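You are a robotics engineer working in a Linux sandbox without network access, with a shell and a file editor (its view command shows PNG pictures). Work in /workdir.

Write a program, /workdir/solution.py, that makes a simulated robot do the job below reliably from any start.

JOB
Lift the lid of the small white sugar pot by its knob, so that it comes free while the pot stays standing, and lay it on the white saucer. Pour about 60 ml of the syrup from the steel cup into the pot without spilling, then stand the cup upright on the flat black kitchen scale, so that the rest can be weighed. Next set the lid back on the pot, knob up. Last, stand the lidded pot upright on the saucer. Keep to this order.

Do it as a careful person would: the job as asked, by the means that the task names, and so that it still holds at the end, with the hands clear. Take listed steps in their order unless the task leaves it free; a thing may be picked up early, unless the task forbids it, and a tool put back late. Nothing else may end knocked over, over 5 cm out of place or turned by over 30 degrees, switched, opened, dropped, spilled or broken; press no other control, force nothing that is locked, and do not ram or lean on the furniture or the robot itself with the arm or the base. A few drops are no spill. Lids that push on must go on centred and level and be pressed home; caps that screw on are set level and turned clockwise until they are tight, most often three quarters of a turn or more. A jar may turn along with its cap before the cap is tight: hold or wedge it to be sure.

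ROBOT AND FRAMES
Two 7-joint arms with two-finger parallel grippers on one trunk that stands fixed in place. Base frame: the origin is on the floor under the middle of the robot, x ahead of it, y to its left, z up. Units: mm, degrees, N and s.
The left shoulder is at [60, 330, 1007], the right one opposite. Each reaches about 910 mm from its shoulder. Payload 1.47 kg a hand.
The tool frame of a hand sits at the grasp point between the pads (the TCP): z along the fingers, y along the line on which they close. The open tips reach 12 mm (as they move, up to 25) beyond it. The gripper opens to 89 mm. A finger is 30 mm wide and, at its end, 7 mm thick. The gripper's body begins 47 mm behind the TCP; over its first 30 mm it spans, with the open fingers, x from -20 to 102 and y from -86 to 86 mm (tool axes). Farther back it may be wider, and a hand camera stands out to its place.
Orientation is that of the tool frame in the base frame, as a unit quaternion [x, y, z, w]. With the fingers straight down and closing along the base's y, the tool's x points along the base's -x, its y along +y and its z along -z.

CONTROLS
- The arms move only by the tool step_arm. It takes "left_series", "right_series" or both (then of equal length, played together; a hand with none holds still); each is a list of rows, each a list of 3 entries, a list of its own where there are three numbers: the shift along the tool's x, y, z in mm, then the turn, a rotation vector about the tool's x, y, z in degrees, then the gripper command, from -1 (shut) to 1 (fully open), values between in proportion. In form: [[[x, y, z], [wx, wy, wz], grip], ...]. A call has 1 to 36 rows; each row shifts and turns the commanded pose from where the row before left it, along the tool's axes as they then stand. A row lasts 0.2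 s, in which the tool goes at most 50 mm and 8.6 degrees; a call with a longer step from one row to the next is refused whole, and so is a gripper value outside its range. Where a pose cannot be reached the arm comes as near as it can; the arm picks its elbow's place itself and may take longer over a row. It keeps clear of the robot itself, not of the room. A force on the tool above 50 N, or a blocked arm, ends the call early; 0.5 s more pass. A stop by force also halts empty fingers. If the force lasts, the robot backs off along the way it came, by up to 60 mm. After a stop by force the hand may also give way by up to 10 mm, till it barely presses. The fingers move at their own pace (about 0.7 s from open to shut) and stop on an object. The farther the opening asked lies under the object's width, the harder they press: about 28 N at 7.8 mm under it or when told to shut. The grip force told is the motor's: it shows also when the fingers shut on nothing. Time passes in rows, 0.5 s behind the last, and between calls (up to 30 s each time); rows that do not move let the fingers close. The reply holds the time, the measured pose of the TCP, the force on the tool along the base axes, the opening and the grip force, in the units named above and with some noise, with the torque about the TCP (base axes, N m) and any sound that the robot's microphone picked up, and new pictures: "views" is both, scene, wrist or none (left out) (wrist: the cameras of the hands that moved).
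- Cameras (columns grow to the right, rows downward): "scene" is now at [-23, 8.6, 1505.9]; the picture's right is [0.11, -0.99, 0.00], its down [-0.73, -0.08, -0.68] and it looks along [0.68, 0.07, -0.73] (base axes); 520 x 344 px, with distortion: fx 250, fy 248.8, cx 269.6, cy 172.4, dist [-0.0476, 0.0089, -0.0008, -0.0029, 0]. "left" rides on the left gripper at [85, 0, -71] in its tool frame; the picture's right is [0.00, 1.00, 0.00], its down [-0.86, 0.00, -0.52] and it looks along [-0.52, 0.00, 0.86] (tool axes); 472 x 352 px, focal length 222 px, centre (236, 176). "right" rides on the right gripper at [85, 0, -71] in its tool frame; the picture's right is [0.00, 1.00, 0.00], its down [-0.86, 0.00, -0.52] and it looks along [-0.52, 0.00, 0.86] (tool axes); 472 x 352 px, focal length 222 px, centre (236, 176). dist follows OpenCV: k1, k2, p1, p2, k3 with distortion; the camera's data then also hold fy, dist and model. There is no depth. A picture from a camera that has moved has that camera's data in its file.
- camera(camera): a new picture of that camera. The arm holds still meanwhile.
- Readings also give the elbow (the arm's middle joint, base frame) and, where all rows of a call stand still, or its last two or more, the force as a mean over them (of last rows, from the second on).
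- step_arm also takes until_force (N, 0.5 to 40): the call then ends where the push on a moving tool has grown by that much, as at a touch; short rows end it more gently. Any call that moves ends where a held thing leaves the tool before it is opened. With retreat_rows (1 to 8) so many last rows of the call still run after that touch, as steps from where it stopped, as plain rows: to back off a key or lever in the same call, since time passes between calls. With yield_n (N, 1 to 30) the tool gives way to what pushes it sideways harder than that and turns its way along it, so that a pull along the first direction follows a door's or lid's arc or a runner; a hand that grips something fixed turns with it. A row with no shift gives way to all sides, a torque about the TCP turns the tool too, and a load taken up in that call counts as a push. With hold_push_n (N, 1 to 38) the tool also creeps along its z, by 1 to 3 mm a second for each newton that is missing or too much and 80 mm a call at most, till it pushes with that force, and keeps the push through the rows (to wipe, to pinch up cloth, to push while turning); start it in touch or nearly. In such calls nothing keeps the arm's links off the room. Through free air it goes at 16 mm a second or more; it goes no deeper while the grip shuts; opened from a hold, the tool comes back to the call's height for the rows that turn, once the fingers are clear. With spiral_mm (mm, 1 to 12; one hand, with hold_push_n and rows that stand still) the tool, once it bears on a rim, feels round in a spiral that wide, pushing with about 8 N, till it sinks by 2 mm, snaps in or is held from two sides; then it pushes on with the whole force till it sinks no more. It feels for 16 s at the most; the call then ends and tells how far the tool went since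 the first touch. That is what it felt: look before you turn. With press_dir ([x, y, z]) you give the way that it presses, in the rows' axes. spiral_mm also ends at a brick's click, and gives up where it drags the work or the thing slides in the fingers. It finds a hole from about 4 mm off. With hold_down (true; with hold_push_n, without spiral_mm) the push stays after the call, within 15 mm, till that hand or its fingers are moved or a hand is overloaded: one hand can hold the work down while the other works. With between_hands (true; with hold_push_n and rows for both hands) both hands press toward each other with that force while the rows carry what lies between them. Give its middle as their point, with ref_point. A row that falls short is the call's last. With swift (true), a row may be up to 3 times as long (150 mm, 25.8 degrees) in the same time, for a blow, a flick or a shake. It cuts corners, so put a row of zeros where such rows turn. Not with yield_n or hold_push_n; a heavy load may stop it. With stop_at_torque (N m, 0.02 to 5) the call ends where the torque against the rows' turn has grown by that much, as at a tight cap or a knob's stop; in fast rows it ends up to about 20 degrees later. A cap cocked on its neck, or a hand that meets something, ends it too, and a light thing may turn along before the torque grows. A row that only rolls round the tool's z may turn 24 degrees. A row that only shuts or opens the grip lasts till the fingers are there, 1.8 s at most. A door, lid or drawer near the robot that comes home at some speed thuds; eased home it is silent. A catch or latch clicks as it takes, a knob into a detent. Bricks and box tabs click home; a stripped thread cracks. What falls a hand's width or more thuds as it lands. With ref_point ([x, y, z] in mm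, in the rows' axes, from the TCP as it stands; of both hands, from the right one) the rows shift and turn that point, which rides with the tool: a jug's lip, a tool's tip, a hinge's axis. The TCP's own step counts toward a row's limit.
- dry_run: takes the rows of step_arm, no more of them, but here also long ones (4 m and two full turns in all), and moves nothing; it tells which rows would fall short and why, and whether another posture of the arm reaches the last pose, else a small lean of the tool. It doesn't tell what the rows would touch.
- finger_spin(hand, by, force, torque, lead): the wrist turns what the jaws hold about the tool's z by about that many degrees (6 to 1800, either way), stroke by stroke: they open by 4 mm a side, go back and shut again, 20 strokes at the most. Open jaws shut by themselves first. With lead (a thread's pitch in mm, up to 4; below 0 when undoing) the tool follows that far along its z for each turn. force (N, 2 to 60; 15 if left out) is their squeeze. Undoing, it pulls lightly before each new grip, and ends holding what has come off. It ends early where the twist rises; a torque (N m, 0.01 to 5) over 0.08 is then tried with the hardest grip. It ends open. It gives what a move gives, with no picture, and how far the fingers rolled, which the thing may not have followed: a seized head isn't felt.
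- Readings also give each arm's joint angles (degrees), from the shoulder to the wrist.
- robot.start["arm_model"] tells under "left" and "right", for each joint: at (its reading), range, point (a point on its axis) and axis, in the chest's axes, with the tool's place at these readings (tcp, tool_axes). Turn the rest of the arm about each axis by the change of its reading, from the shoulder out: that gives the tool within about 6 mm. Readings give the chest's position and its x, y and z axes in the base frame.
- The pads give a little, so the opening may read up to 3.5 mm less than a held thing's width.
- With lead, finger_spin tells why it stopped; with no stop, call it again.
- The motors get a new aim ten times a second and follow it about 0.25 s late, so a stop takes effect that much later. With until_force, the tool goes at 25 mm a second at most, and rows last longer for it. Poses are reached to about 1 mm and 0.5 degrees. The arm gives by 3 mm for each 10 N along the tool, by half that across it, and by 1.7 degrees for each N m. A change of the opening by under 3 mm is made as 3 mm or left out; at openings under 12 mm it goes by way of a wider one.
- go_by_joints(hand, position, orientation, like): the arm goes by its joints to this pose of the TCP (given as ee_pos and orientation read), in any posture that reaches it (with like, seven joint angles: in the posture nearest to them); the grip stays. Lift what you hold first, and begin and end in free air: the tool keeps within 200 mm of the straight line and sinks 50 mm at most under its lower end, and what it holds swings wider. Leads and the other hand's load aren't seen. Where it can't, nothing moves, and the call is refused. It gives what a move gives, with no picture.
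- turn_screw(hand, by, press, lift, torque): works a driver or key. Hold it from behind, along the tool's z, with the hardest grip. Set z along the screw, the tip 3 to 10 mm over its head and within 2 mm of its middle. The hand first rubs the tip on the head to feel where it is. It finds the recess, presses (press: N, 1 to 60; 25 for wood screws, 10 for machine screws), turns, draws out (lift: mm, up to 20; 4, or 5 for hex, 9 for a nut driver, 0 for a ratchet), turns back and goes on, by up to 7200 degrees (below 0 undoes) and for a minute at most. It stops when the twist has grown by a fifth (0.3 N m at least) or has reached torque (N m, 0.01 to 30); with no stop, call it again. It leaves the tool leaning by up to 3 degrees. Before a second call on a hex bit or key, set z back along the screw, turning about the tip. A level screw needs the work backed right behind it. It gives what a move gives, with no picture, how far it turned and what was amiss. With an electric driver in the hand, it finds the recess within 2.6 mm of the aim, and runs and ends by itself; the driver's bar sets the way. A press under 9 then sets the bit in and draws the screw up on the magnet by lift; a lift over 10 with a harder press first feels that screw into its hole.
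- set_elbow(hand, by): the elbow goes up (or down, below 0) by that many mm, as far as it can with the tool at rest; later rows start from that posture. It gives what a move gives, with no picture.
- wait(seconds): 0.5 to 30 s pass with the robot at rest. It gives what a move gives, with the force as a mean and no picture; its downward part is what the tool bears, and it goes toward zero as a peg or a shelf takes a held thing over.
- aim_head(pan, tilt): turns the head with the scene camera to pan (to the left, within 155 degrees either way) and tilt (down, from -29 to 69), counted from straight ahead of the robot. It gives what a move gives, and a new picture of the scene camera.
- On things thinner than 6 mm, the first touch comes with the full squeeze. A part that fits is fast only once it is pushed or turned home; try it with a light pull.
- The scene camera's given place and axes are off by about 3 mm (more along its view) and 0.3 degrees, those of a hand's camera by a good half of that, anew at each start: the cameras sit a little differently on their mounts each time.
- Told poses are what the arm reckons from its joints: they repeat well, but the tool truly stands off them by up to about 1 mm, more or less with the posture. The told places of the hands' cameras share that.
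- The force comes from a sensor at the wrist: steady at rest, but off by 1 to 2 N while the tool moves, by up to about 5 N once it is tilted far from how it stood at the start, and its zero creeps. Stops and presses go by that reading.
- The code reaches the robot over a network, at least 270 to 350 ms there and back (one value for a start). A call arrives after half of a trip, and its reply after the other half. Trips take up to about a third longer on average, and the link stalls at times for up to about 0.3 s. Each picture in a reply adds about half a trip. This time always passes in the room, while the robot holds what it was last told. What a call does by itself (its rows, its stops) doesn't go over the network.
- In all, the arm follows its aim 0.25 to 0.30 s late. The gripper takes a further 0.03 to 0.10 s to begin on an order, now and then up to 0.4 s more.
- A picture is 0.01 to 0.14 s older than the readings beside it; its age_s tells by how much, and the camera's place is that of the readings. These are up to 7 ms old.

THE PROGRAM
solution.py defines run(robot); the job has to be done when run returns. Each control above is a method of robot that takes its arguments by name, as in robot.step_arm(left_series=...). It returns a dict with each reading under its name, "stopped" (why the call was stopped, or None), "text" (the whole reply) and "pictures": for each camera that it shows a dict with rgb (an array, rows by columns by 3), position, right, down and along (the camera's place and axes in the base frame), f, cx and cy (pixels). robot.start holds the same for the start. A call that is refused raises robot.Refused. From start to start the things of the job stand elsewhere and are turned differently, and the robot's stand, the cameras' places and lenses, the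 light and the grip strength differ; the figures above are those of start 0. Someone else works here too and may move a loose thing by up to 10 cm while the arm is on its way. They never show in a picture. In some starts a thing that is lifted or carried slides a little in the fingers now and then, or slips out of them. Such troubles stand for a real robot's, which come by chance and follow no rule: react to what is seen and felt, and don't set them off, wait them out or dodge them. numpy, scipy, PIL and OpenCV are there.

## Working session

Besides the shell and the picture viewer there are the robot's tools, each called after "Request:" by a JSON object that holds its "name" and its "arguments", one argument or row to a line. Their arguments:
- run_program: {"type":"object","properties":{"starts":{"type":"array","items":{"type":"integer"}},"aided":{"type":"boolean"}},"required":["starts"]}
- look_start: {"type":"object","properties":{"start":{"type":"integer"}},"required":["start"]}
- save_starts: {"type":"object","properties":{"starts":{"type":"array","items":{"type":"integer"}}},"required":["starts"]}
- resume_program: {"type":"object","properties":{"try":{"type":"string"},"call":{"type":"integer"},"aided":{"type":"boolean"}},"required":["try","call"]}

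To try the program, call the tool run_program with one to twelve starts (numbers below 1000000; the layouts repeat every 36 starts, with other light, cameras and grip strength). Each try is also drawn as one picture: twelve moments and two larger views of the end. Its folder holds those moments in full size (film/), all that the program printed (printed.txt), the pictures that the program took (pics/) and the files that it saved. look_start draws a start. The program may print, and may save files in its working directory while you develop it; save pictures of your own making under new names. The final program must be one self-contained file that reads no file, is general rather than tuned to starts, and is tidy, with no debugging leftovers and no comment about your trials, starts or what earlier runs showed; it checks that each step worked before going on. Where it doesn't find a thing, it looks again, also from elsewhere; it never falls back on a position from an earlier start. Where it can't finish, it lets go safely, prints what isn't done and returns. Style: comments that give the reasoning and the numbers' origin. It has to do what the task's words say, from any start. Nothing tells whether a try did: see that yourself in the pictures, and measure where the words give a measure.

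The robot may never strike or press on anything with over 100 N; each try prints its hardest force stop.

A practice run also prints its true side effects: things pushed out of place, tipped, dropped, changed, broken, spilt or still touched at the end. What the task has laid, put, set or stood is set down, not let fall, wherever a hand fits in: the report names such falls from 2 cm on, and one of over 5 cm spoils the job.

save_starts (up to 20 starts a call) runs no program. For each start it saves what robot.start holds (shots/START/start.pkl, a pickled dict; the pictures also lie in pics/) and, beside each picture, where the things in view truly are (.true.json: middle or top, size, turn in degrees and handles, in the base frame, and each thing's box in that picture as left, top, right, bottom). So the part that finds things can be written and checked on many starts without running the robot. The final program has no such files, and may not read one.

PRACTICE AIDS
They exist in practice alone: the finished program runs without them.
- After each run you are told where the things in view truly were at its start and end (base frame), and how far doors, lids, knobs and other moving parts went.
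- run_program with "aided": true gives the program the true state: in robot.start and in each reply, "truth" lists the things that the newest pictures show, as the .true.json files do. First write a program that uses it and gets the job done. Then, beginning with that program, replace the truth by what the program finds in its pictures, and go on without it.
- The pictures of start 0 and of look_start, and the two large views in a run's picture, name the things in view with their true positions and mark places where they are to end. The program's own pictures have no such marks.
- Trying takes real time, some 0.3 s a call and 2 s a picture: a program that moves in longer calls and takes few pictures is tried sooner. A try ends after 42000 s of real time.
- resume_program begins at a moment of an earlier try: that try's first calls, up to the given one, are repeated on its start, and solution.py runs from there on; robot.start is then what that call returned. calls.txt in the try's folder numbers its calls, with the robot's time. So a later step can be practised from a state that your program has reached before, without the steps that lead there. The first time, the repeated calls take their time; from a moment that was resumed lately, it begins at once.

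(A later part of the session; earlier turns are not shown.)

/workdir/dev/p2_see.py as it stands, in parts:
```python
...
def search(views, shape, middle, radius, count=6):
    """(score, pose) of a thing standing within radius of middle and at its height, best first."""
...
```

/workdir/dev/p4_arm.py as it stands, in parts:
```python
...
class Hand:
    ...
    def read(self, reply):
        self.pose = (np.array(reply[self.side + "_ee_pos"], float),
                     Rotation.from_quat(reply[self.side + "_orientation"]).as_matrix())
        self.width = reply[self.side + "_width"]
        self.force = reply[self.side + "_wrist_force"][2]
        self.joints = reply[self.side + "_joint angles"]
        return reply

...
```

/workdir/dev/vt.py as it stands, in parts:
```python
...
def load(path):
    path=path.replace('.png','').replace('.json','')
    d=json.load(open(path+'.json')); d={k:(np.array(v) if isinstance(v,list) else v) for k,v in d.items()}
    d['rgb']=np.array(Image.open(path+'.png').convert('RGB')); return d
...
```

```bash
cd /workdir/dev && cat slip2.py slipexp.py disp2.py; ls /workdir /workdir/* | head -80
```

```text
import sys,pickle
opening,speed,touch=map(float,sys.argv[1:4])
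st=pickle.load(open('/workdir/shots/0/start.pkl','rb'))
src=''.join(open(f).read() for f in ('p1_head.py','p2_see.py','p3_cup.py','p4_arm.py','p5_job.py'))
open('/workdir/solution.py','w').write(src+f'''
def run(robot):
    robot.start.setdefault("arm_model", {st['arm_model']!r})
    j = Job(robot); h = j.hands[0]; h.command = 2 * {opening} / OPEN - 1
    S = np.array([790, 221, 900.]); j.things.poses = {{"saucer": level(S)}}
    g = h.grasp = pot_grasp(25)
    away = unit((g.thing_at(h.pose)[0] - S) * FLAT); hd = h.heading_to(S)
    got = []; mv = h.move; h.move = lambda p, *a, **k: got.extend(p)
    j.carry(h, S + 55 * away + 5 * UP, hd, 11); h.move = mv
    print(robot.start["t"], g.thing_at(h.pose)[0] - S, h.width, robot.start["left_gripper_force"])
    rows = h.rows_through(h.paced(got, {speed}, 4))[:36]
    r = h.read(robot.step_arm(left_series=rows, views="none", **({{"until_force": {touch}}} if {touch} else {{}})))
    print(len(rows), r["t"], r["stopped"], "hand at", round(apart(g.thing_at(h.pose)[0], S)), "z", round(g.thing_at(h.pose)[0][2]), "w", h.width, "F", r["left_wrist_force"], r["left_gripper_force"])
    T = {{t["name"]: t for t in robot.camera(camera="left")["truth"]}}
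    print([(n, round(apart(T[n]["centre"], S)), T[n]["centre"][2], "tilt", T[n]["tilt"]) for n in ("sugar bowl", "sugar bowl lid", "saucer") if n in T])
''')
# emulates a slip (fingers opened for one row) while crossing the saucer's edge, then recovers; usage: slipexp.py d
import sys,pickle,subprocess
d=float(sys.argv[1])
st=pickle.load(open('/workdir/shots/0/start.pkl','rb'))
subprocess.run(['./build.sh','dev'],capture_output=True)
open('/workdir/solution.py','a').write(f'''
_hi = Hand.__init__
def _hinit(s, robot, side):
    robot.start.setdefault("arm_model", {st['arm_model']!r}); _hi(s, robot, side)
    s.mount_error = np.array([-1.2, -0.5, 1.3]); s.mount_views = [0] * 4
Hand.__init__ = _hinit
def _work(j):
    h = j.hands[0]; h.command = -1.0; h.tare = -0.5; j.hands[1].parked = True
    S = np.array([790, 221, 900.]); j.things.poses = {{"saucer": level(S), "scale": level([630, -336, 900]), "cup": level([612, -337, 918])}}
    g = h.grasp = pot_grasp(25); j.taken_from = np.array([680, 34, 900.])
    away = unit((g.thing_at(h.pose)[0] - S) * FLAT); hd = h.heading_to(S)
    j.carry(h, S + 134.5 * away, hd, 11)
    got = []; mv = h.move; h.move = lambda p, *a, **k: got.extend(p)
    j.carry(h, S + 55 * away + 5 * UP, hd, 11); h.move = mv
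    way = h.paced(got, 11, 4); rows = h.rows_through(way)
    k = min(range(len(way)), key=lambda i: abs(apart(g.thing_at(way[i])[0], S) - {d}))
    rows[min(k + 1, len(rows) - 1)][2] = 1.0
    h.step(rows + [[[0,0,0],[0,0,0],-1]] * 2)
    print("slip at", round(apart(g.thing_at(way[k])[0], S)), "z", round(g.thing_at(way[k])[0][2]), "w", h.width, "F", h.force)
    h.slipped = True
    j.succeeds(lambda: j.free_hand(h)); j.succeeds(h.park)
    print(j.attempt(j.pot_to_saucer))
    for h in j.hands: j.succeeds(h.park)
Job.work = _work
''')
# display crops for clean runs
from recs import *
import sys,re
from multiprocessing import Pool
def one(d):
    files=[f for f in sorted(glob.glob(d+'/pics/*.png'),key=lambda f:int(f.split('/')[-1].split('_')[0])) if '/000_' not in f]
    p=search([View(load(f)) for f in files[:3]],SCALE,np.array([520.,130,900]),620,3)[0][1]
    best=None
    for f in files[3:]:
        if 'scene' in f: continue
        pic=load(f); v=View.__new__(View); v.picture=pic; v.axes=np.array([pic['right'],pic['down'],pic['along']]); v.eye=np.array(pic['position'])
        if np.linalg.norm(v.project(p[:3]+18*UP)-[236,170])<75 and v.eye[2]>1130: best=f
    v=View(load(best)); p=settle(v,SCALE,p,10)[0]
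    c=p[:3]+18*UP; a=toward(p[3]); b=np.cross(UP,a)
    u,w=np.meshgrid(np.arange(-45,45,.5),np.arange(-18,18,.5))
    im=sample(load(best),c+(DISPLAY_AT+w[...,None])*a+u[...,None]*b)
    im=np.clip(im*(200/np.percentile(im,90)),0,255).astype(np.uint8)
    t=re.findall(r'about (\d+)',open(d+'/printed.txt').read())
    im=np.pad(im,((16,0),(0,4),(0,0))).copy(); cv2.putText(im,f"{d.split('start')[-1]}: says {t}",(2,12),0,.45,(0,255,0)); return im
with Pool(4) as P: ims=P.map(one,sorted(glob.glob('/workdir/runs/'+sys.argv[1])))
while len(ims)%6: ims.append(0*ims[0])
save(np.vstack([np.hstack(ims[i:i+6]) for i in range(0,len(ims),6)]))
/workdir/solution.py
/workdir/tabul.py

/workdir:
dev
pics
runs
shots
solution.py
start0
tabul.py

/workdir/dev:
build.sh
data.py
dev_tail.py
disp.py
disp2.py
e1.py
e2.py
e3.py
e4.py
e5.py
ed.py
mk.sh
mkresume.py
mont.py
p1_head.py
p2_see.py
p3_cup.py
p4_arm.py
p4_v15.py
p5_job.py
p5_old.py
p5_v15.py
pics.py
recs.py
see.py
slip2.py
slipexp.py
solution_v27.py
t1.py
t10.py
t11.py
t12.py
t13.py
t14.py
t15.py
t16.py
t17.py
t18.py
t19.py
t2.py
t20.py
t21.py
t22.py
t23.py
t24.py
t25.py
t26.py
t3.py
t4.py
t5.py
t6.py
t7.py
t8.py
t9.py
vt.py
xlib.py

/workdir/pics:

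/workdir/runs:
003_start0
004_start0
005_start0
006_start0
007_start34
007_start37
```

```bash
cd /workdir/dev && cp solution_v27.py ../solution.py && md5sum ../solution.py && cat dev_tail.py && ls ../runs/023_start84 && head -5 ../runs/023_start84/calls.txt && python3 disp2.py '02[67]_*'
```

```text
e26ab616267ab4224f4d0143351764de  ../solution.py


# ---- dev logging only
import time as _time, functools as _ft, pickle as _pk
np.set_printoptions(precision=1, suppress=True, linewidth=200)
_T = {'t': 0, 'truth': {}, 'n': 0, 'pic': 0, 'rec': [], 'now': {}}
_NAMES = {'pot': 'sugar bowl', 'lid': 'sugar bowl lid', 'cup': 'steel grounds cup', 'saucer': 'saucer', 'scale': 'kitchen scale'}
def _tr(name):
    t = _T['now'].get(_NAMES.get(name))
    return '' if not t else f" T{[round(v) for v in t['centre'][:2]]+[round(t['foot_top_z'][0])]}t{t['tilt']}"
def _log(*a): print(f"{_T['t']:.0f}s c{_T['n']} p{_T['pic']}", *a)
class _Spy:
    def __init__(s, r): s._r = r; s.start = r.start; s.Refused = r.Refused
    def __getattr__(s, k):
        f = getattr(s._r, k)
        def g(**kw):
            o = f(**kw); _T['n'] += 1; _T['t'] = o.get('t', _T['t']); _T['pic'] += len(o.get('pictures') or {})
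            if o.get('pictures'):
                _T['now'] = {t['name']: t for t in o.get('truth') or []}
                held = [h.grasp.name for h in _T['job'].hands if h.grasp]
                for n, full in _NAMES.items():
                    a, b = _T['truth'].get(full), _T['now'].get(full)
                    if a and b and n not in _T.get('held', []) + held and not (n == 'lid' and 'pot' in _T.get('held', []) + held) and apart(a['centre'], b['centre']) > 3:
                        _log('MOVED', n, a['centre'], b['centre'], 'tilt', b['tilt'])
                _T['held'] = held
                _T['truth'].update(_T['now'])
            if o.get('stopped') and 'as much as' not in o['stopped']: _log('STOP', o['stopped'])
            if k == 'dry_run' and 'short' in o['text']: _log('dry', o['text'][:200])
            if k in ('step_arm', 'go_by_joints', 'set_elbow'):
                h = kw.get('hand') or ('left' if 'left_series' in kw else 'right'); _T.setdefault('q', []).append(f"c{_T['n']} {h[0]} {[round(v) for v in o[h + '_ee_pos']]} q {[round(v) for v in o[h + '_joint angles']]} w {o[h + '_width']} F {o[h + '_wrist_force']}" + (' '+k) * (k != 'step_arm'))
            for key in o:
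                if 'sound' in key or 'heard' in key: _log('SOUND', key, o[key])
            for h in ('left', 'right'):
                if h + '_elbow' in o and o[h + '_elbow'][2] < 1060: _log('LOW ELBOW', h, o[h + '_elbow'])
            return o
        return g
def _wrap(cls, name, fmt):
    f = getattr(cls, name) if cls else globals()[name]
    def g(*a, **k):
        r = f(*a, **k)
        m = fmt(r, *a, **k)
        if m: _log(name, m)
        return r
    setattr(cls, name, g) if cls else globals().__setitem__(name, g)
_S = {}
_wrap(Hand, 'read', lambda r, h, rep: setattr(h, 'reply', rep))
_wrap(Handling, '__init__', lambda r, s, robot: _T.__setitem__('job', s))
def _vw(r, h):
    j = _T['job']
    _T['rec'].append(dict(pic=_T['pic'], side=h.side, width=h.width, mount=h.mount_error, pose=h.pose, truth=_T['now'], poses=dict(j.things.poses), open=j.things.shapes['pot'] is OPEN_POT,
        grasp=h.grasp and (h.grasp.name, h.grasp.axes, h.grasp.offset, h.grasp.body_at(h.pose)), force=h.reply[h.side + '_wrist_force']))
_wrap(Hand, 'view', _vw)
_wrap(None, 'settle', lambda r, v, sh, p, slack, need=.6: _S.__setitem__('l', _S.get('l', []) + [(*r, sh)]))
def _sp(r, s, v, name, need=.6, sure=0):
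    l = [x for x in _S.pop('l', []) if x[3] is s.shapes[name]]
    m = [x for x in l if np.array_equal(x[0], s.poses[name])] or sorted(l, key=lambda x: -x[1])
    t = _T['now'].get(_NAMES[name]); e = f" err {apart(t['centre'], s.poses[name]):.1f}" if t else ''
    return f"{name}{'(other)' if sure else ''} off {r if r is None else round(r,1)} {s.poses[name][:4]}{np.degrees(s.poses[name][4:]) if s.poses[name][4] else ''} sc {m[0][1]:.2f} seen {m[0][2]:.2f}" + _tr(name) + e
_wrap(None, 'settle_leaning', lambda r, v, sh, *a: _S.__setitem__('l', _S.get('l', []) + [(*r, 9, sh)]))
_wrap(Things, 'spot', _sp)
_wrap(None, 'looks_open', lambda r, v, p, sl=0: __import__('sys')._getframe(2).f_code.co_name != 'without_twins' and not sl and f"{r} {darker_inside(v, ring(p[None,:3]+POT_HEIGHT*UP, POT_MOUTH_R - 0.7)[0], p[None,:3]+POT_HEIGHT*UP, 2.5)[0]:.2f}")
_wrap(Job, 'overview', lambda r, s, *a, **k: (_S.clear(), ' '.join(f'{n}{p[:4]}' for n, p in s.things.poses.items()))[1])
_wrap(Job, 'lower', lambda r, s, h, g, *a: f"{h.grasp.name} over {r if r is None else round(r,1)} dxy {(h.grasp.thing_at(h.pose)[0]-g)[:2]} F {h.reply[h.side+'_wrist_force']} w {h.width}")
_wrap(Job, 'take', lambda r, s, h, *a, **k: f"{h.side} {h.grasp.name} w {h.width} gf {h.reply[h.side+'_gripper_force']} pitch {np.degrees(np.arccos(-h.pose[1][2,2])):.0f} spare {h.spare_reach(h.pose):.0f} q {h.reply[h.side+'_joint angles']} mount {h.mount_error}")
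_wrap(None, 'find_held_lid', lambda r, v, foot, sunk: f"shift {r[0]-foot} sc {r[1]:.2f} foot {r[0]} w {[h.width for h in _T['job'].hands if h.grasp]}" + _tr('lid'))
_wrap(None, 'read_cup', lambda r, v, rim: f"shift {r[0]-rim} tilt {np.degrees(r[1][:2])} depth {r[2]:.1f} V {volume_at(r[2]):.1f} sc {r[3]:.2f} {r[4]:.2f} foot {r[0]-CUP_HEIGHT*r[1]}" + _tr('cup'))
_wrap(None, 'find_rim', lambda r, v, rim, ax, slack: _S.__setitem__('rim', f"rim {np.linalg.norm(r[0]-rim):.1f} sc {r[1]:.2f} tilt {np.degrees(np.arccos(ax[2])):.1f}"))
_wrap(Job, 'still_in_place', lambda r, s, h, sl: f"{r} {_S['rim']} pot {_S['d']:.2f} lip z {h.grasp.body_at(h.pose)[:20,2].min():.0f} q6 {h.reply[h.side+'_joint angles'][5]}" + _tr('cup'))
_wrap(Job, 'tip', lambda r, s, h, way, t, sl: f"{r} way {np.array(way)} radial {h.heading_to(s.things.poses['pot']):.0f} to {t:.1f}")
_wrap(None, 'darker_inside', lambda r, *a: _S.__setitem__('d', r.max()))
_wrap(Hand, 'grip', lambda r, h, c: c < 0 and f"w {h.width} z {h.pose[0][2]}")
_wrap(Hand, 'rise', lambda r, h, *a, **k: a[0] != 10 and f"{a} {r} z {h.pose[0][2]} w {h.width}")
_ti = Trouble.__init__
Trouble.__init__ = lambda s, *a: (_ti(s, *a), _log('TROUBLE', *a))[0]
_run = run
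def run(robot):
    import io, contextlib, traceback
    buf = io.StringIO()
    with contextlib.redirect_stdout(buf):
        try: _run(_Spy(robot))
        except Exception: print(traceback.format_exc())
    open('q.log', 'w').write('\n'.join(_T.get('q', []))); open('dev.log', 'w').write(buf.getvalue()); _pk.dump(_T['rec'], open('rec.pkl', 'wb'))
    for l in buf.getvalue().splitlines():
        if 'TROUBLE' in l or 'MOVED' in l or not (l[:1].isdigit() or l.startswith('Trouble')): print(l[:130])
calls.txt
dev.log
film
film.png
pics
printed.txt
q.log
rec.pkl
solution.py
1 3.7 s go_by_joints
2 7.5 s go_by_joints
3 8.6 s step_arm
4 9.6 s step_arm
5 11.2 s aim_head
```

View /tmp/a.png

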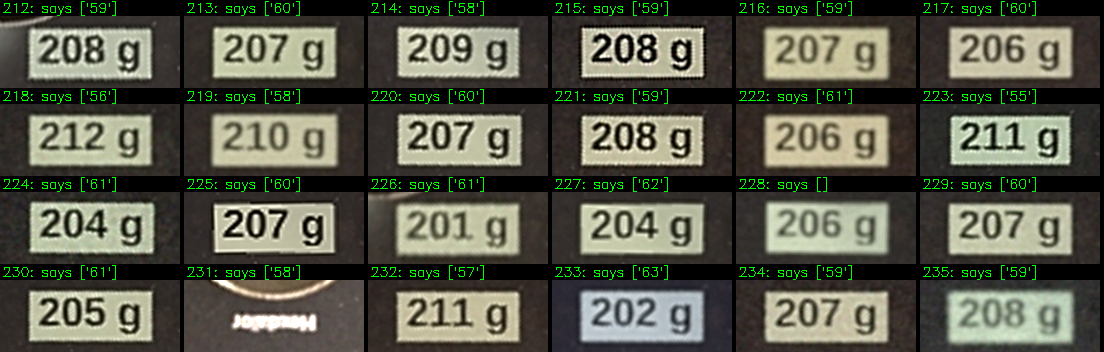

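```bash
cd /workdir/runs && for d in 021_* 022_* 023_*; do echo "$d first V: $(grep read_cup $d/dev.log | head -1 | sed 's/.* V \([0-9.]*\).*/\1/') last V: $(grep read_cup $d/dev.log | tail -1 | sed 's/.* V \([0-9.]*\).*/\1/') | pot take: $(grep 'take .* pot' $d/dev.log | sed 's/.*pot w \([0-9.]*\) gf \([0-9.]*\) pitch \([0-9]*\).*/w\1 gf\2 p\3/' | tr '\n' ' ') | lower: $(grep 'lower pot' $d/dev.log | sed 's/.*over \([-0-9.None]*\).* w \([0-9.]*\)/over \1 w\2/' | tr '\n' ' ')"; done
```

```text
021_start70 first V: 138.8 last V: 87.8 | pot take: w85.6 gf27.7 p25 w84.3 gf27.2 p29  | lower: over 4.5 w81.2 
021_start71 first V: 149.6 last V: 89.0 | pot take: w84.6 gf27.8 p25  | lower: over 0.6 w83.1 
021_start72 first V: 149.6 last V: 87.4 | pot take: w85.0 gf27.8 p25  | lower: over 1.5 w85.0 
021_start73 first V: 149.2 last V: 93.1 | pot take: w84.9 gf26.6 p25  | lower: over 1.0 w84.9 
021_start74 first V: 149.6 last V: 93.1 | pot take: w85.0 gf27.2 p25  | lower: over 1.2 w85.0 
021_start75 first V: 150.0 last V: 91.5 | pot take: w84.8 gf28.4 p25  | lower: over 0.5 w84.8 
021_start76 first V: 148.7 last V: 88.2 | pot take: w85.6 gf22.0 p25  | lower: over 1.7 w85.6 
021_start77 first V: 150.0 last V: 89.4 | pot take: w85.2 gf23.8 p25  | lower: over 2.4 w84.9 
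021_start78 first V: 149.6 last V: 92.3 | pot take: w85.7 gf27.9 p25  | lower: over 7.0 w82.0 
021_start79 first V: 149.2 last V: 91.0 | pot take: w85.6 gf27.3 p25  | lower: over 0.1 w85.6 
021_start80 first V: 149.2 last V: 85.8 | pot take: w85.1 gf26.9 p25  | lower: over 1.2 w85.1 
021_start81 first V: 148.7 last V: 89.4 | pot take: w84.4 gf23.1 p35  | lower: over 2.1 w84.4 
022_start1018 first V: 150.5 last V: 91.9 | pot take: w85.3 gf23.6 p25  | lower: over 2.0 w84.1 
022_start123454 first V: 150.5 last V: 90.6 | pot take: w84.7 gf27.6 p25  | lower: over 0.7 w84.7 
022_start2030 first V: 149.2 last V: 92.3 | pot take: w84.7 gf27.7 p25  | lower: over 0.7 w84.7 
022_start3004 first V: 149.6 last V: 90.6 | pot take: w84.8 gf19.8 p25  | lower: over 1.3 w84.8 
022_start4015 first V: 149.6 last V: 89.8 | pot take: w85.3 gf27.4 p25  | lower: over 2.1 w85.3 
022_start5020 first V: 149.2 last V: 91.0 | pot take: w85.1 gf27.6 p25  | lower: over 2.3 w85.1 
022_start555555 first V: 149.2 last V: 92.3 | pot take: w85.7 gf20.8 p25  | lower: over 0.6 w85.7 
022_start6036 first V: 150.0 last V: 93.5 | pot take: w84.8 gf27.8 p25  | lower: over 1.3 w82.4 
022_start7052 first V: 150.0 last V: 92.3 | pot take: w84.4 gf24.5 p25  | lower: over 0.4 w84.4 
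022_start777778 first V: 149.6 last V: 91.9 | pot take: w84.7 gf27.2 p25  | lower: over 1.4 w84.7 
022_start80080 first V: 149.2 last V: 91.0 | pot take: w84.4 gf27.8 p25  | lower: over 1.4 w84.4 
022_start90017 first V: 150.0 last V: 87.4 | pot take: w84.9 gf27.6 p25  | lower: over 2.7 w84.9 
023_start123454 first V: 150.5 last V: 89.0 | pot take: w85.1 gf26.8 p25  | lower: over 0.6 w85.1 
023_start6036 first V: 150.5 last V: 93.1 | pot take: w84.8 gf27.7 p25  | lower: over 0.7 w84.8 
023_start82 first V: 150.9 last V: 89.4 | pot take: w85.5 gf27.5 p25  | lower: over 0.7 w85.5 
023_start83 first V: 149.2 last V: 92.3 | pot take: w85.6 gf22.2 p25  | lower: over 1.7 w85.6 
023_start84 first V: 150.0 last V: 92.3 | pot take: w84.8 gf24.8 p25  | lower: over 0.7 w84.8 
023_start85 first V: 149.6 last V: 92.7 | pot take: w85.6 gf27.5 p25  | lower: over 0.9 w85.6 
023_start86 first V: 150.0 last V: 93.1 | pot take: w84.8 gf27.6 p25  | lower: over 0.2 w84.8 
023_start87 first V: 150.5 last V: 92.3 | pot take: w85.1 gf19.8 p25  | lower: over 1.9 w85.1 
023_start88 first V: 149.6 last V: 91.0 | pot take: w84.7 gf23.0 p25  | lower: over 1.0 w84.7 
023_start89 first V: 149.2 last V: 88.2 | pot take: w84.7 gf26.8 p25  | lower: over 0.8 w84.7 
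023_start90 first V: 149.2 last V: 92.3 | pot take: w84.4 gf27.7 p25  | lower: over -0.9 w84.4 
023_start91 first V: 150.9 last V: 91.5 | pot take: w84.4 gf21.7 p25  | lower: over 0.8 w84.4 
```

```bash
cd /workdir/shots && ls | head -50 && python3 -c "
import json,glob
f=sorted(glob.glob('/workdir/shots/0/pics/*.true.json'))[0]
print(json.dumps(json.load(open(f)))[:2500])"; cat /workdir/dev/p3_cup.py
```

```text
0
1
10
11
12
13
14
15
16
17
18
19
2
20
21
22
23
24
25
26
27
28
29
3
30
31
32
33
34
35
4
5
6
7
8
9
{"time_s": 0.0, "things": [{"name": "sugar bowl lid", "centre": [580.0, 100.0, 976.0], "size": [78.0, 78.0, 36.0], "yaw": 0.0, "tilt": 0, "foot_top_z": [958.0, 994.0], "handles": [[580.0, 100.0, 990.0]], "box": [158, 211, 193, 238]}, {"name": "saucer", "centre": [536.0, 367.0, 910.0], "size": [150.0, 148.0, 20.0], "yaw": 99.0, "tilt": 0, "foot_top_z": [900.0, 920.0], "box": [260, 169, 325, 221]}, {"name": "steel grounds cup", "centre": [531.0, -120.0, 943.0], "size": [74.0, 72.0, 85.0], "yaw": -66.0, "tilt": 0, "foot_top_z": [900.0, 985.0], "box": [46, 180, 101, 227]}, {"name": "sugar bowl", "centre": [580.0, 100.0, 932.0], "size": [89.0, 89.0, 65.0], "yaw": 0.0, "tilt": 0, "foot_top_z": [900.0, 965.0], "box": [160, 197, 198, 227]}, {"name": "kitchen scale pan", "top": [512.0, -270.0, 918.0], "size": [146.0, 140.0], "yaw": 90.0}, {"name": "kitchen scale", "centre": [530.0, -270.0, 909.0], "size": [170.0, 220.0, 18.0], "yaw": 90.0, "tilt": 0, "foot_top_z": [900.0, 918.0], "box": [0, 150, 70, 228]}, {"name": "kitchen scale tare button", "centre": [616.0, -215.0, 919.0], "handles": [[616.0, -215.0, 921.0]], "moves": "slides", "axis": [0.0, 0.0, -1.0], "now": -0.0, "shut_open": [0.0, 2.0]}]}

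# ---------------------------------------------------------------- the syrup

CUP_INNER_R, CUP_TAPER, CUP_DEPTH = 35.6, 0.063, 83.5    # radius at the rim, its loss per mm
SLICES = np.arange(0.125, CUP_DEPTH, 0.25)               # depths under the rim
SLICE_R = CUP_INNER_R - CUP_TAPER * SLICES
HELD_BACK = 1.5    # syrup stops running while its level is still this far over the lip


def volume_at(depth):
    """What the upright cup holds when the level is depth under the rim."""
    wet = np.clip((SLICES - depth) / 0.25 + 0.5, 0, 1)
    return float(np.pi * SLICE_R ** 2 @ wet * 0.25 / 1000)


def tilt_keeping(volume):
    """The tilt at which the cup runs out down to this volume: a sum of circle segments."""
    tilts = np.radians(np.arange(5.0, 90.0, 0.5))[:, None]
    chord = CUP_INNER_R - (SLICES * np.cos(tilts) + HELD_BACK) / np.sin(tilts)
    c = np.clip(chord / SLICE_R, -1, 1)
    kept = (SLICE_R ** 2 * (np.arccos(c) - c * np.sqrt(1 - c * c))).sum(1) * 0.25 / 1000
    return float(np.degrees(np.interp(-volume, -kept, tilts[:, 0])))


def rim_score(view, rims, axes):
    return darker_inside(view, ring(rims, CUP_INNER_R, 64, axes)[0], rims, 0.45)


def find_rim(view, rim, axis, slack):
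    """The held cup's rim near where it should be, and its score."""
    rims = rim + grid(span(slack, 0.8), span(slack, 0.8), span(slack, 1.6)) @ view.axes
    scores = in_parts(lambda r: rim_score(view, r, axis), rims)
    return climb(lambda r: rim_score(view, r, axis), rims[scores.argmax()], [0.4] * 3, 3)


def read_cup(view, rim):
    """Rim's middle, axis, syrup depth under the rim and the two scores of a nearly upright cup.

    A circle seen almost face on hardly shows its tilt, but the syrup's edge lies deeper on the
    same axis, so the two circles together do. Parameters: rim, the axis' slopes, depth.
    """
    def level_score(p):
        rims, axes = p[:, :3], axes_of(p[:, 3:5])
        out = ring(0 * rims, 1.0, 64, axes)[0]
        rise = axes[:, 2:]
        depth = (CUP_INNER_R * out[..., 2] + p[:, 5:] * rise) / (rise + CUP_TAPER * out[..., 2])
        points = (rims[:, None] - depth[..., None] * axes[:, None]
                  + (CUP_INNER_R - CUP_TAPER * depth)[..., None] * out)
        return darker_inside(view, points, rims - p[:, 5:] * axes, 0.7)

    def both(p):
        return rim_score(view, p[:, :3], axes_of(p[:, 3:5])) + level_score(p) * (p[:, 5] > 11)

    # A cup between two pads can only swing about the line that joins them.
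    side = unit(view.tool[:2, 1])
    ahead = np.array([-side[1], side[0]])
    starts = []
    for slope in (0.0, -0.2, 0.2):
        found, _ = find_rim(view, rim, unit(np.append(slope * ahead, 1)), 10)
        g = grid(slope + span(0.12, 0.02), span(0.06, 0.02), np.arange(14, 80, 1.0))
        p = np.column_stack([np.tile(found, (len(g), 1)), g[:, :2] @ [ahead, side], g[:, 2]])
        start = p[level_score(p).argmax()]
        starts.append(climb(both, start, [0.3, 0.3, 0.4, 0.008, 0.008, 0.5], 3))
    best = max(starts, key=lambda s: s[1])[0][None]
    axis = axes_of(best[:, 3:5])
    return (best[0, :3], axis[0], float(best[0, 5]),
            float(rim_score(view, best[:, :3], axis)[0]), float(level_score(best)[0]))
```

```bash
cd /workdir/runs && grep -E 'read_cup|Done' 021_start70/dev.log | cut -c1-200; for d in 01[4-9]_* 02[0-3]_*; do [ -f $d/q.log ] && python3 - $d <<'E'
import sys,re
d=sys.argv[1]
L=open(d+'/dev.log').read().splitlines()
Q={int(l.split()[0][1:]):l for l in open(d+'/q.log').read().splitlines()}
for i,l in enumerate(L):
    if re.search(r'take \w+ pot',l):
        c=int(l.split()[1][1:]); ws=[]
        for k in sorted(Q):
            if k>=c:
                w=float(re.search(r' w ([0-9.]+)',Q[k]).group(1))
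                if w>87: break
                ws.append(w)
        if ws and min(ws)<ws[0]-0.6: print(d,ws)
E
done
```

```text
93s c49 p16 read_cup shift [ -0.7   2.2 -13.9] tilt [-3.   2.7] depth 39.6 V 138.8 sc 0.55 0.86 foot [367.7 374.8 904.5] T[365, 376, 900]t2
99s c52 p17 read_cup shift [ 1.2 -1.2 -4.2] tilt [ 2.  -2.2] depth 37.0 V 147.9 sc 0.99 0.85 foot [361.6 379.5 913.6] T[363, 377, 911]t2
132s c67 p22 read_cup shift [0.5 0.8 0.5] tilt [-0.1 -0.1] depth 55.6 V 85.4 sc 0.99 0.88 foot [364.5 377.7 908.4] T[364, 377, 908]t0
141s c71 p24 read_cup shift [ 0.9  0.1 -0.1] tilt [0.2 0.5] depth 54.9 V 87.8 sc 1.00 0.86 foot [502.8 164.3 932.7] T[502, 165, 932]t1
Done, with about 60 ml poured.
015_start44 [85.6, 78.0, 78.0]
015_start47 [85.5, 85.5, 85.5, 85.5, 85.5, 85.5, 85.5, 85.5, 85.5, 85.5, 85.5, 85.5, 85.5, 85.5, 82.9]
015_start58 [83.5, 83.5, 83.5, 83.5, 83.5, 83.5, 83.5, 83.5, 83.5, 78.0, 78.0, 78.0, 78.0, 78.0, 78.0, 78.0, 78.0, 78.0, 78.0, 78.0, 78.0, 78.0, 78.0]
016_start63 [84.9, 84.9, 84.9, 84.9, 84.9, 84.9, 76.5, 55.5, 55.5, 55.5]
019_start63 [78.9, 78.9, 78.9, 78.9, 77.1, 77.1, 77.1]
020_start63 [77.7, 76.8, 76.8]
020_start63 [84.9, 84.9, 84.9, 81.9, 81.9, 81.9, 81.9]
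021_start70 [85.6, 85.6, 76.9, 76.9, 76.9]
021_start70 [84.3, 81.5, 81.5, 81.5, 81.5, 81.5, 81.5, 81.2]
021_start71 [84.6, 84.6, 84.6, 84.6, 84.6, 84.6, 83.1, 83.1, 83.1, 83.1]
021_start78 [85.7, 85.7, 85.7, 85.7, 85.7, 85.7, 85.7, 82.0]
022_start1018 [85.3, 85.3, 85.3, 84.4, 84.4, 84.4, 84.4, 84.4, 84.4, 84.1]
022_start6036 [84.8, 84.8, 82.4, 82.4, 82.4, 82.4, 82.4, 82.4, 82.4]Traceback (most recent call last):
  File "<stdin>", line 7, in <module>
ValueError: invalid literal for int() with base 10: "ouldn't"
Traceback (most recent call last):
  File "<stdin>", line 7, in <module>
ValueError: invalid literal for int() with base 10: "ouldn't"
```

```bash
cd /workdir/dev && cat > ../solution.py <<'E'
def run(robot):
    for o in (80, 88.8, 79, 88.8, 81, 88.8, 80, 80):
        r = robot.step_arm(left_series=[[[0,0,0],[0,0,0],2*o/88.8-1]]*2, right_series=[[[0,0,0],[0,0,0],2*o/88.8-1]]*2, views="none")
        print(o, r["left_width"], r["right_width"], r["left_gripper_force"])
E
```

```text
(no output)
```

Request:
{"name": "run_program", "arguments": {
  "starts": [228,63],
  "aided": true
}}

```text
start 228: the program ran to its end; ended at 12 s after 8 calls; force stops 0; side effects: none; picture: runs/038_start228/film.png
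truly, at the start (base frame, mm): sugar bowl lid middle [680.0, 34.0, 976.0], turned 0.0 degrees; saucer middle [790.0, 221.0, 910.0], turned -61.0 degrees; steel grounds cup middle [846.0, -97.0, 943.0], turned -1.0 degrees; sugar bowl middle [680.0, 34.0, 932.0], turned 0.0 degrees; kitchen scale pan top [612.0, -336.0, 918.0], turned 90.0 degrees
truly, at the end (base frame, mm): sugar bowl lid middle [680.0, 34.0, 976.0], turned 0.0 degrees; saucer middle [790.0, 221.0, 910.0], turned -61.0 degrees; steel grounds cup middle [846.0, -97.0, 943.0], turned -1.0 degrees; sugar bowl middle [680.0, 34.0, 932.0], turned 0.0 degrees; kitchen scale pan top [612.0, -336.0, 918.0], turned 90.0 degrees
80 80.0 80.0 0.0
88.8 88.8 88.8 0.1
79 78.8 78.8 0.1
88.8 88.8 88.8 0.0
81 80.8 80.8 0.0
88.8 88.8 88.8 0.0
80 80.0 80.0 0.1
80 80.0 80.0 0.1

start 63: the program ran to its end; ended at 12 s after 8 calls; force stops 0; side effects: none; picture: runs/038_start63/film.png
truly, at the start (base frame, mm): sugar bowl lid middle [680.0, 136.0, 976.0], turned 0.0 degrees; saucer middle [648.0, 431.0, 910.0], turned -91.0 degrees; steel grounds cup middle [562.0, -27.0, 943.0], turned 36.0 degrees; sugar bowl middle [680.0, 136.0, 932.0], turned 0.0 degrees; kitchen scale pan top [612.0, -234.0, 918.0], turned 90.0 degrees
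truly, at the end (base frame, mm): sugar bowl lid middle [680.0, 136.0, 976.0], turned 0.0 degrees; saucer middle [648.0, 431.0, 910.0], turned -91.0 degrees; steel grounds cup middle [562.0, -27.0, 943.0], turned 36.0 degrees; sugar bowl middle [680.0, 136.0, 932.0], turned 0.0 degrees; kitchen scale pan top [612.0, -234.0, 918.0], turned 90.0 degrees
80 80.1 80.1 0.1
88.8 88.8 88.8 0.1
79 78.9 78.9 0.1
88.8 88.8 88.8 0.0
81 80.7 80.7 0.1
88.8 88.8 88.8 0.0
80 80.1 80.1 0.1
80 80.1 80.1 0.0
```

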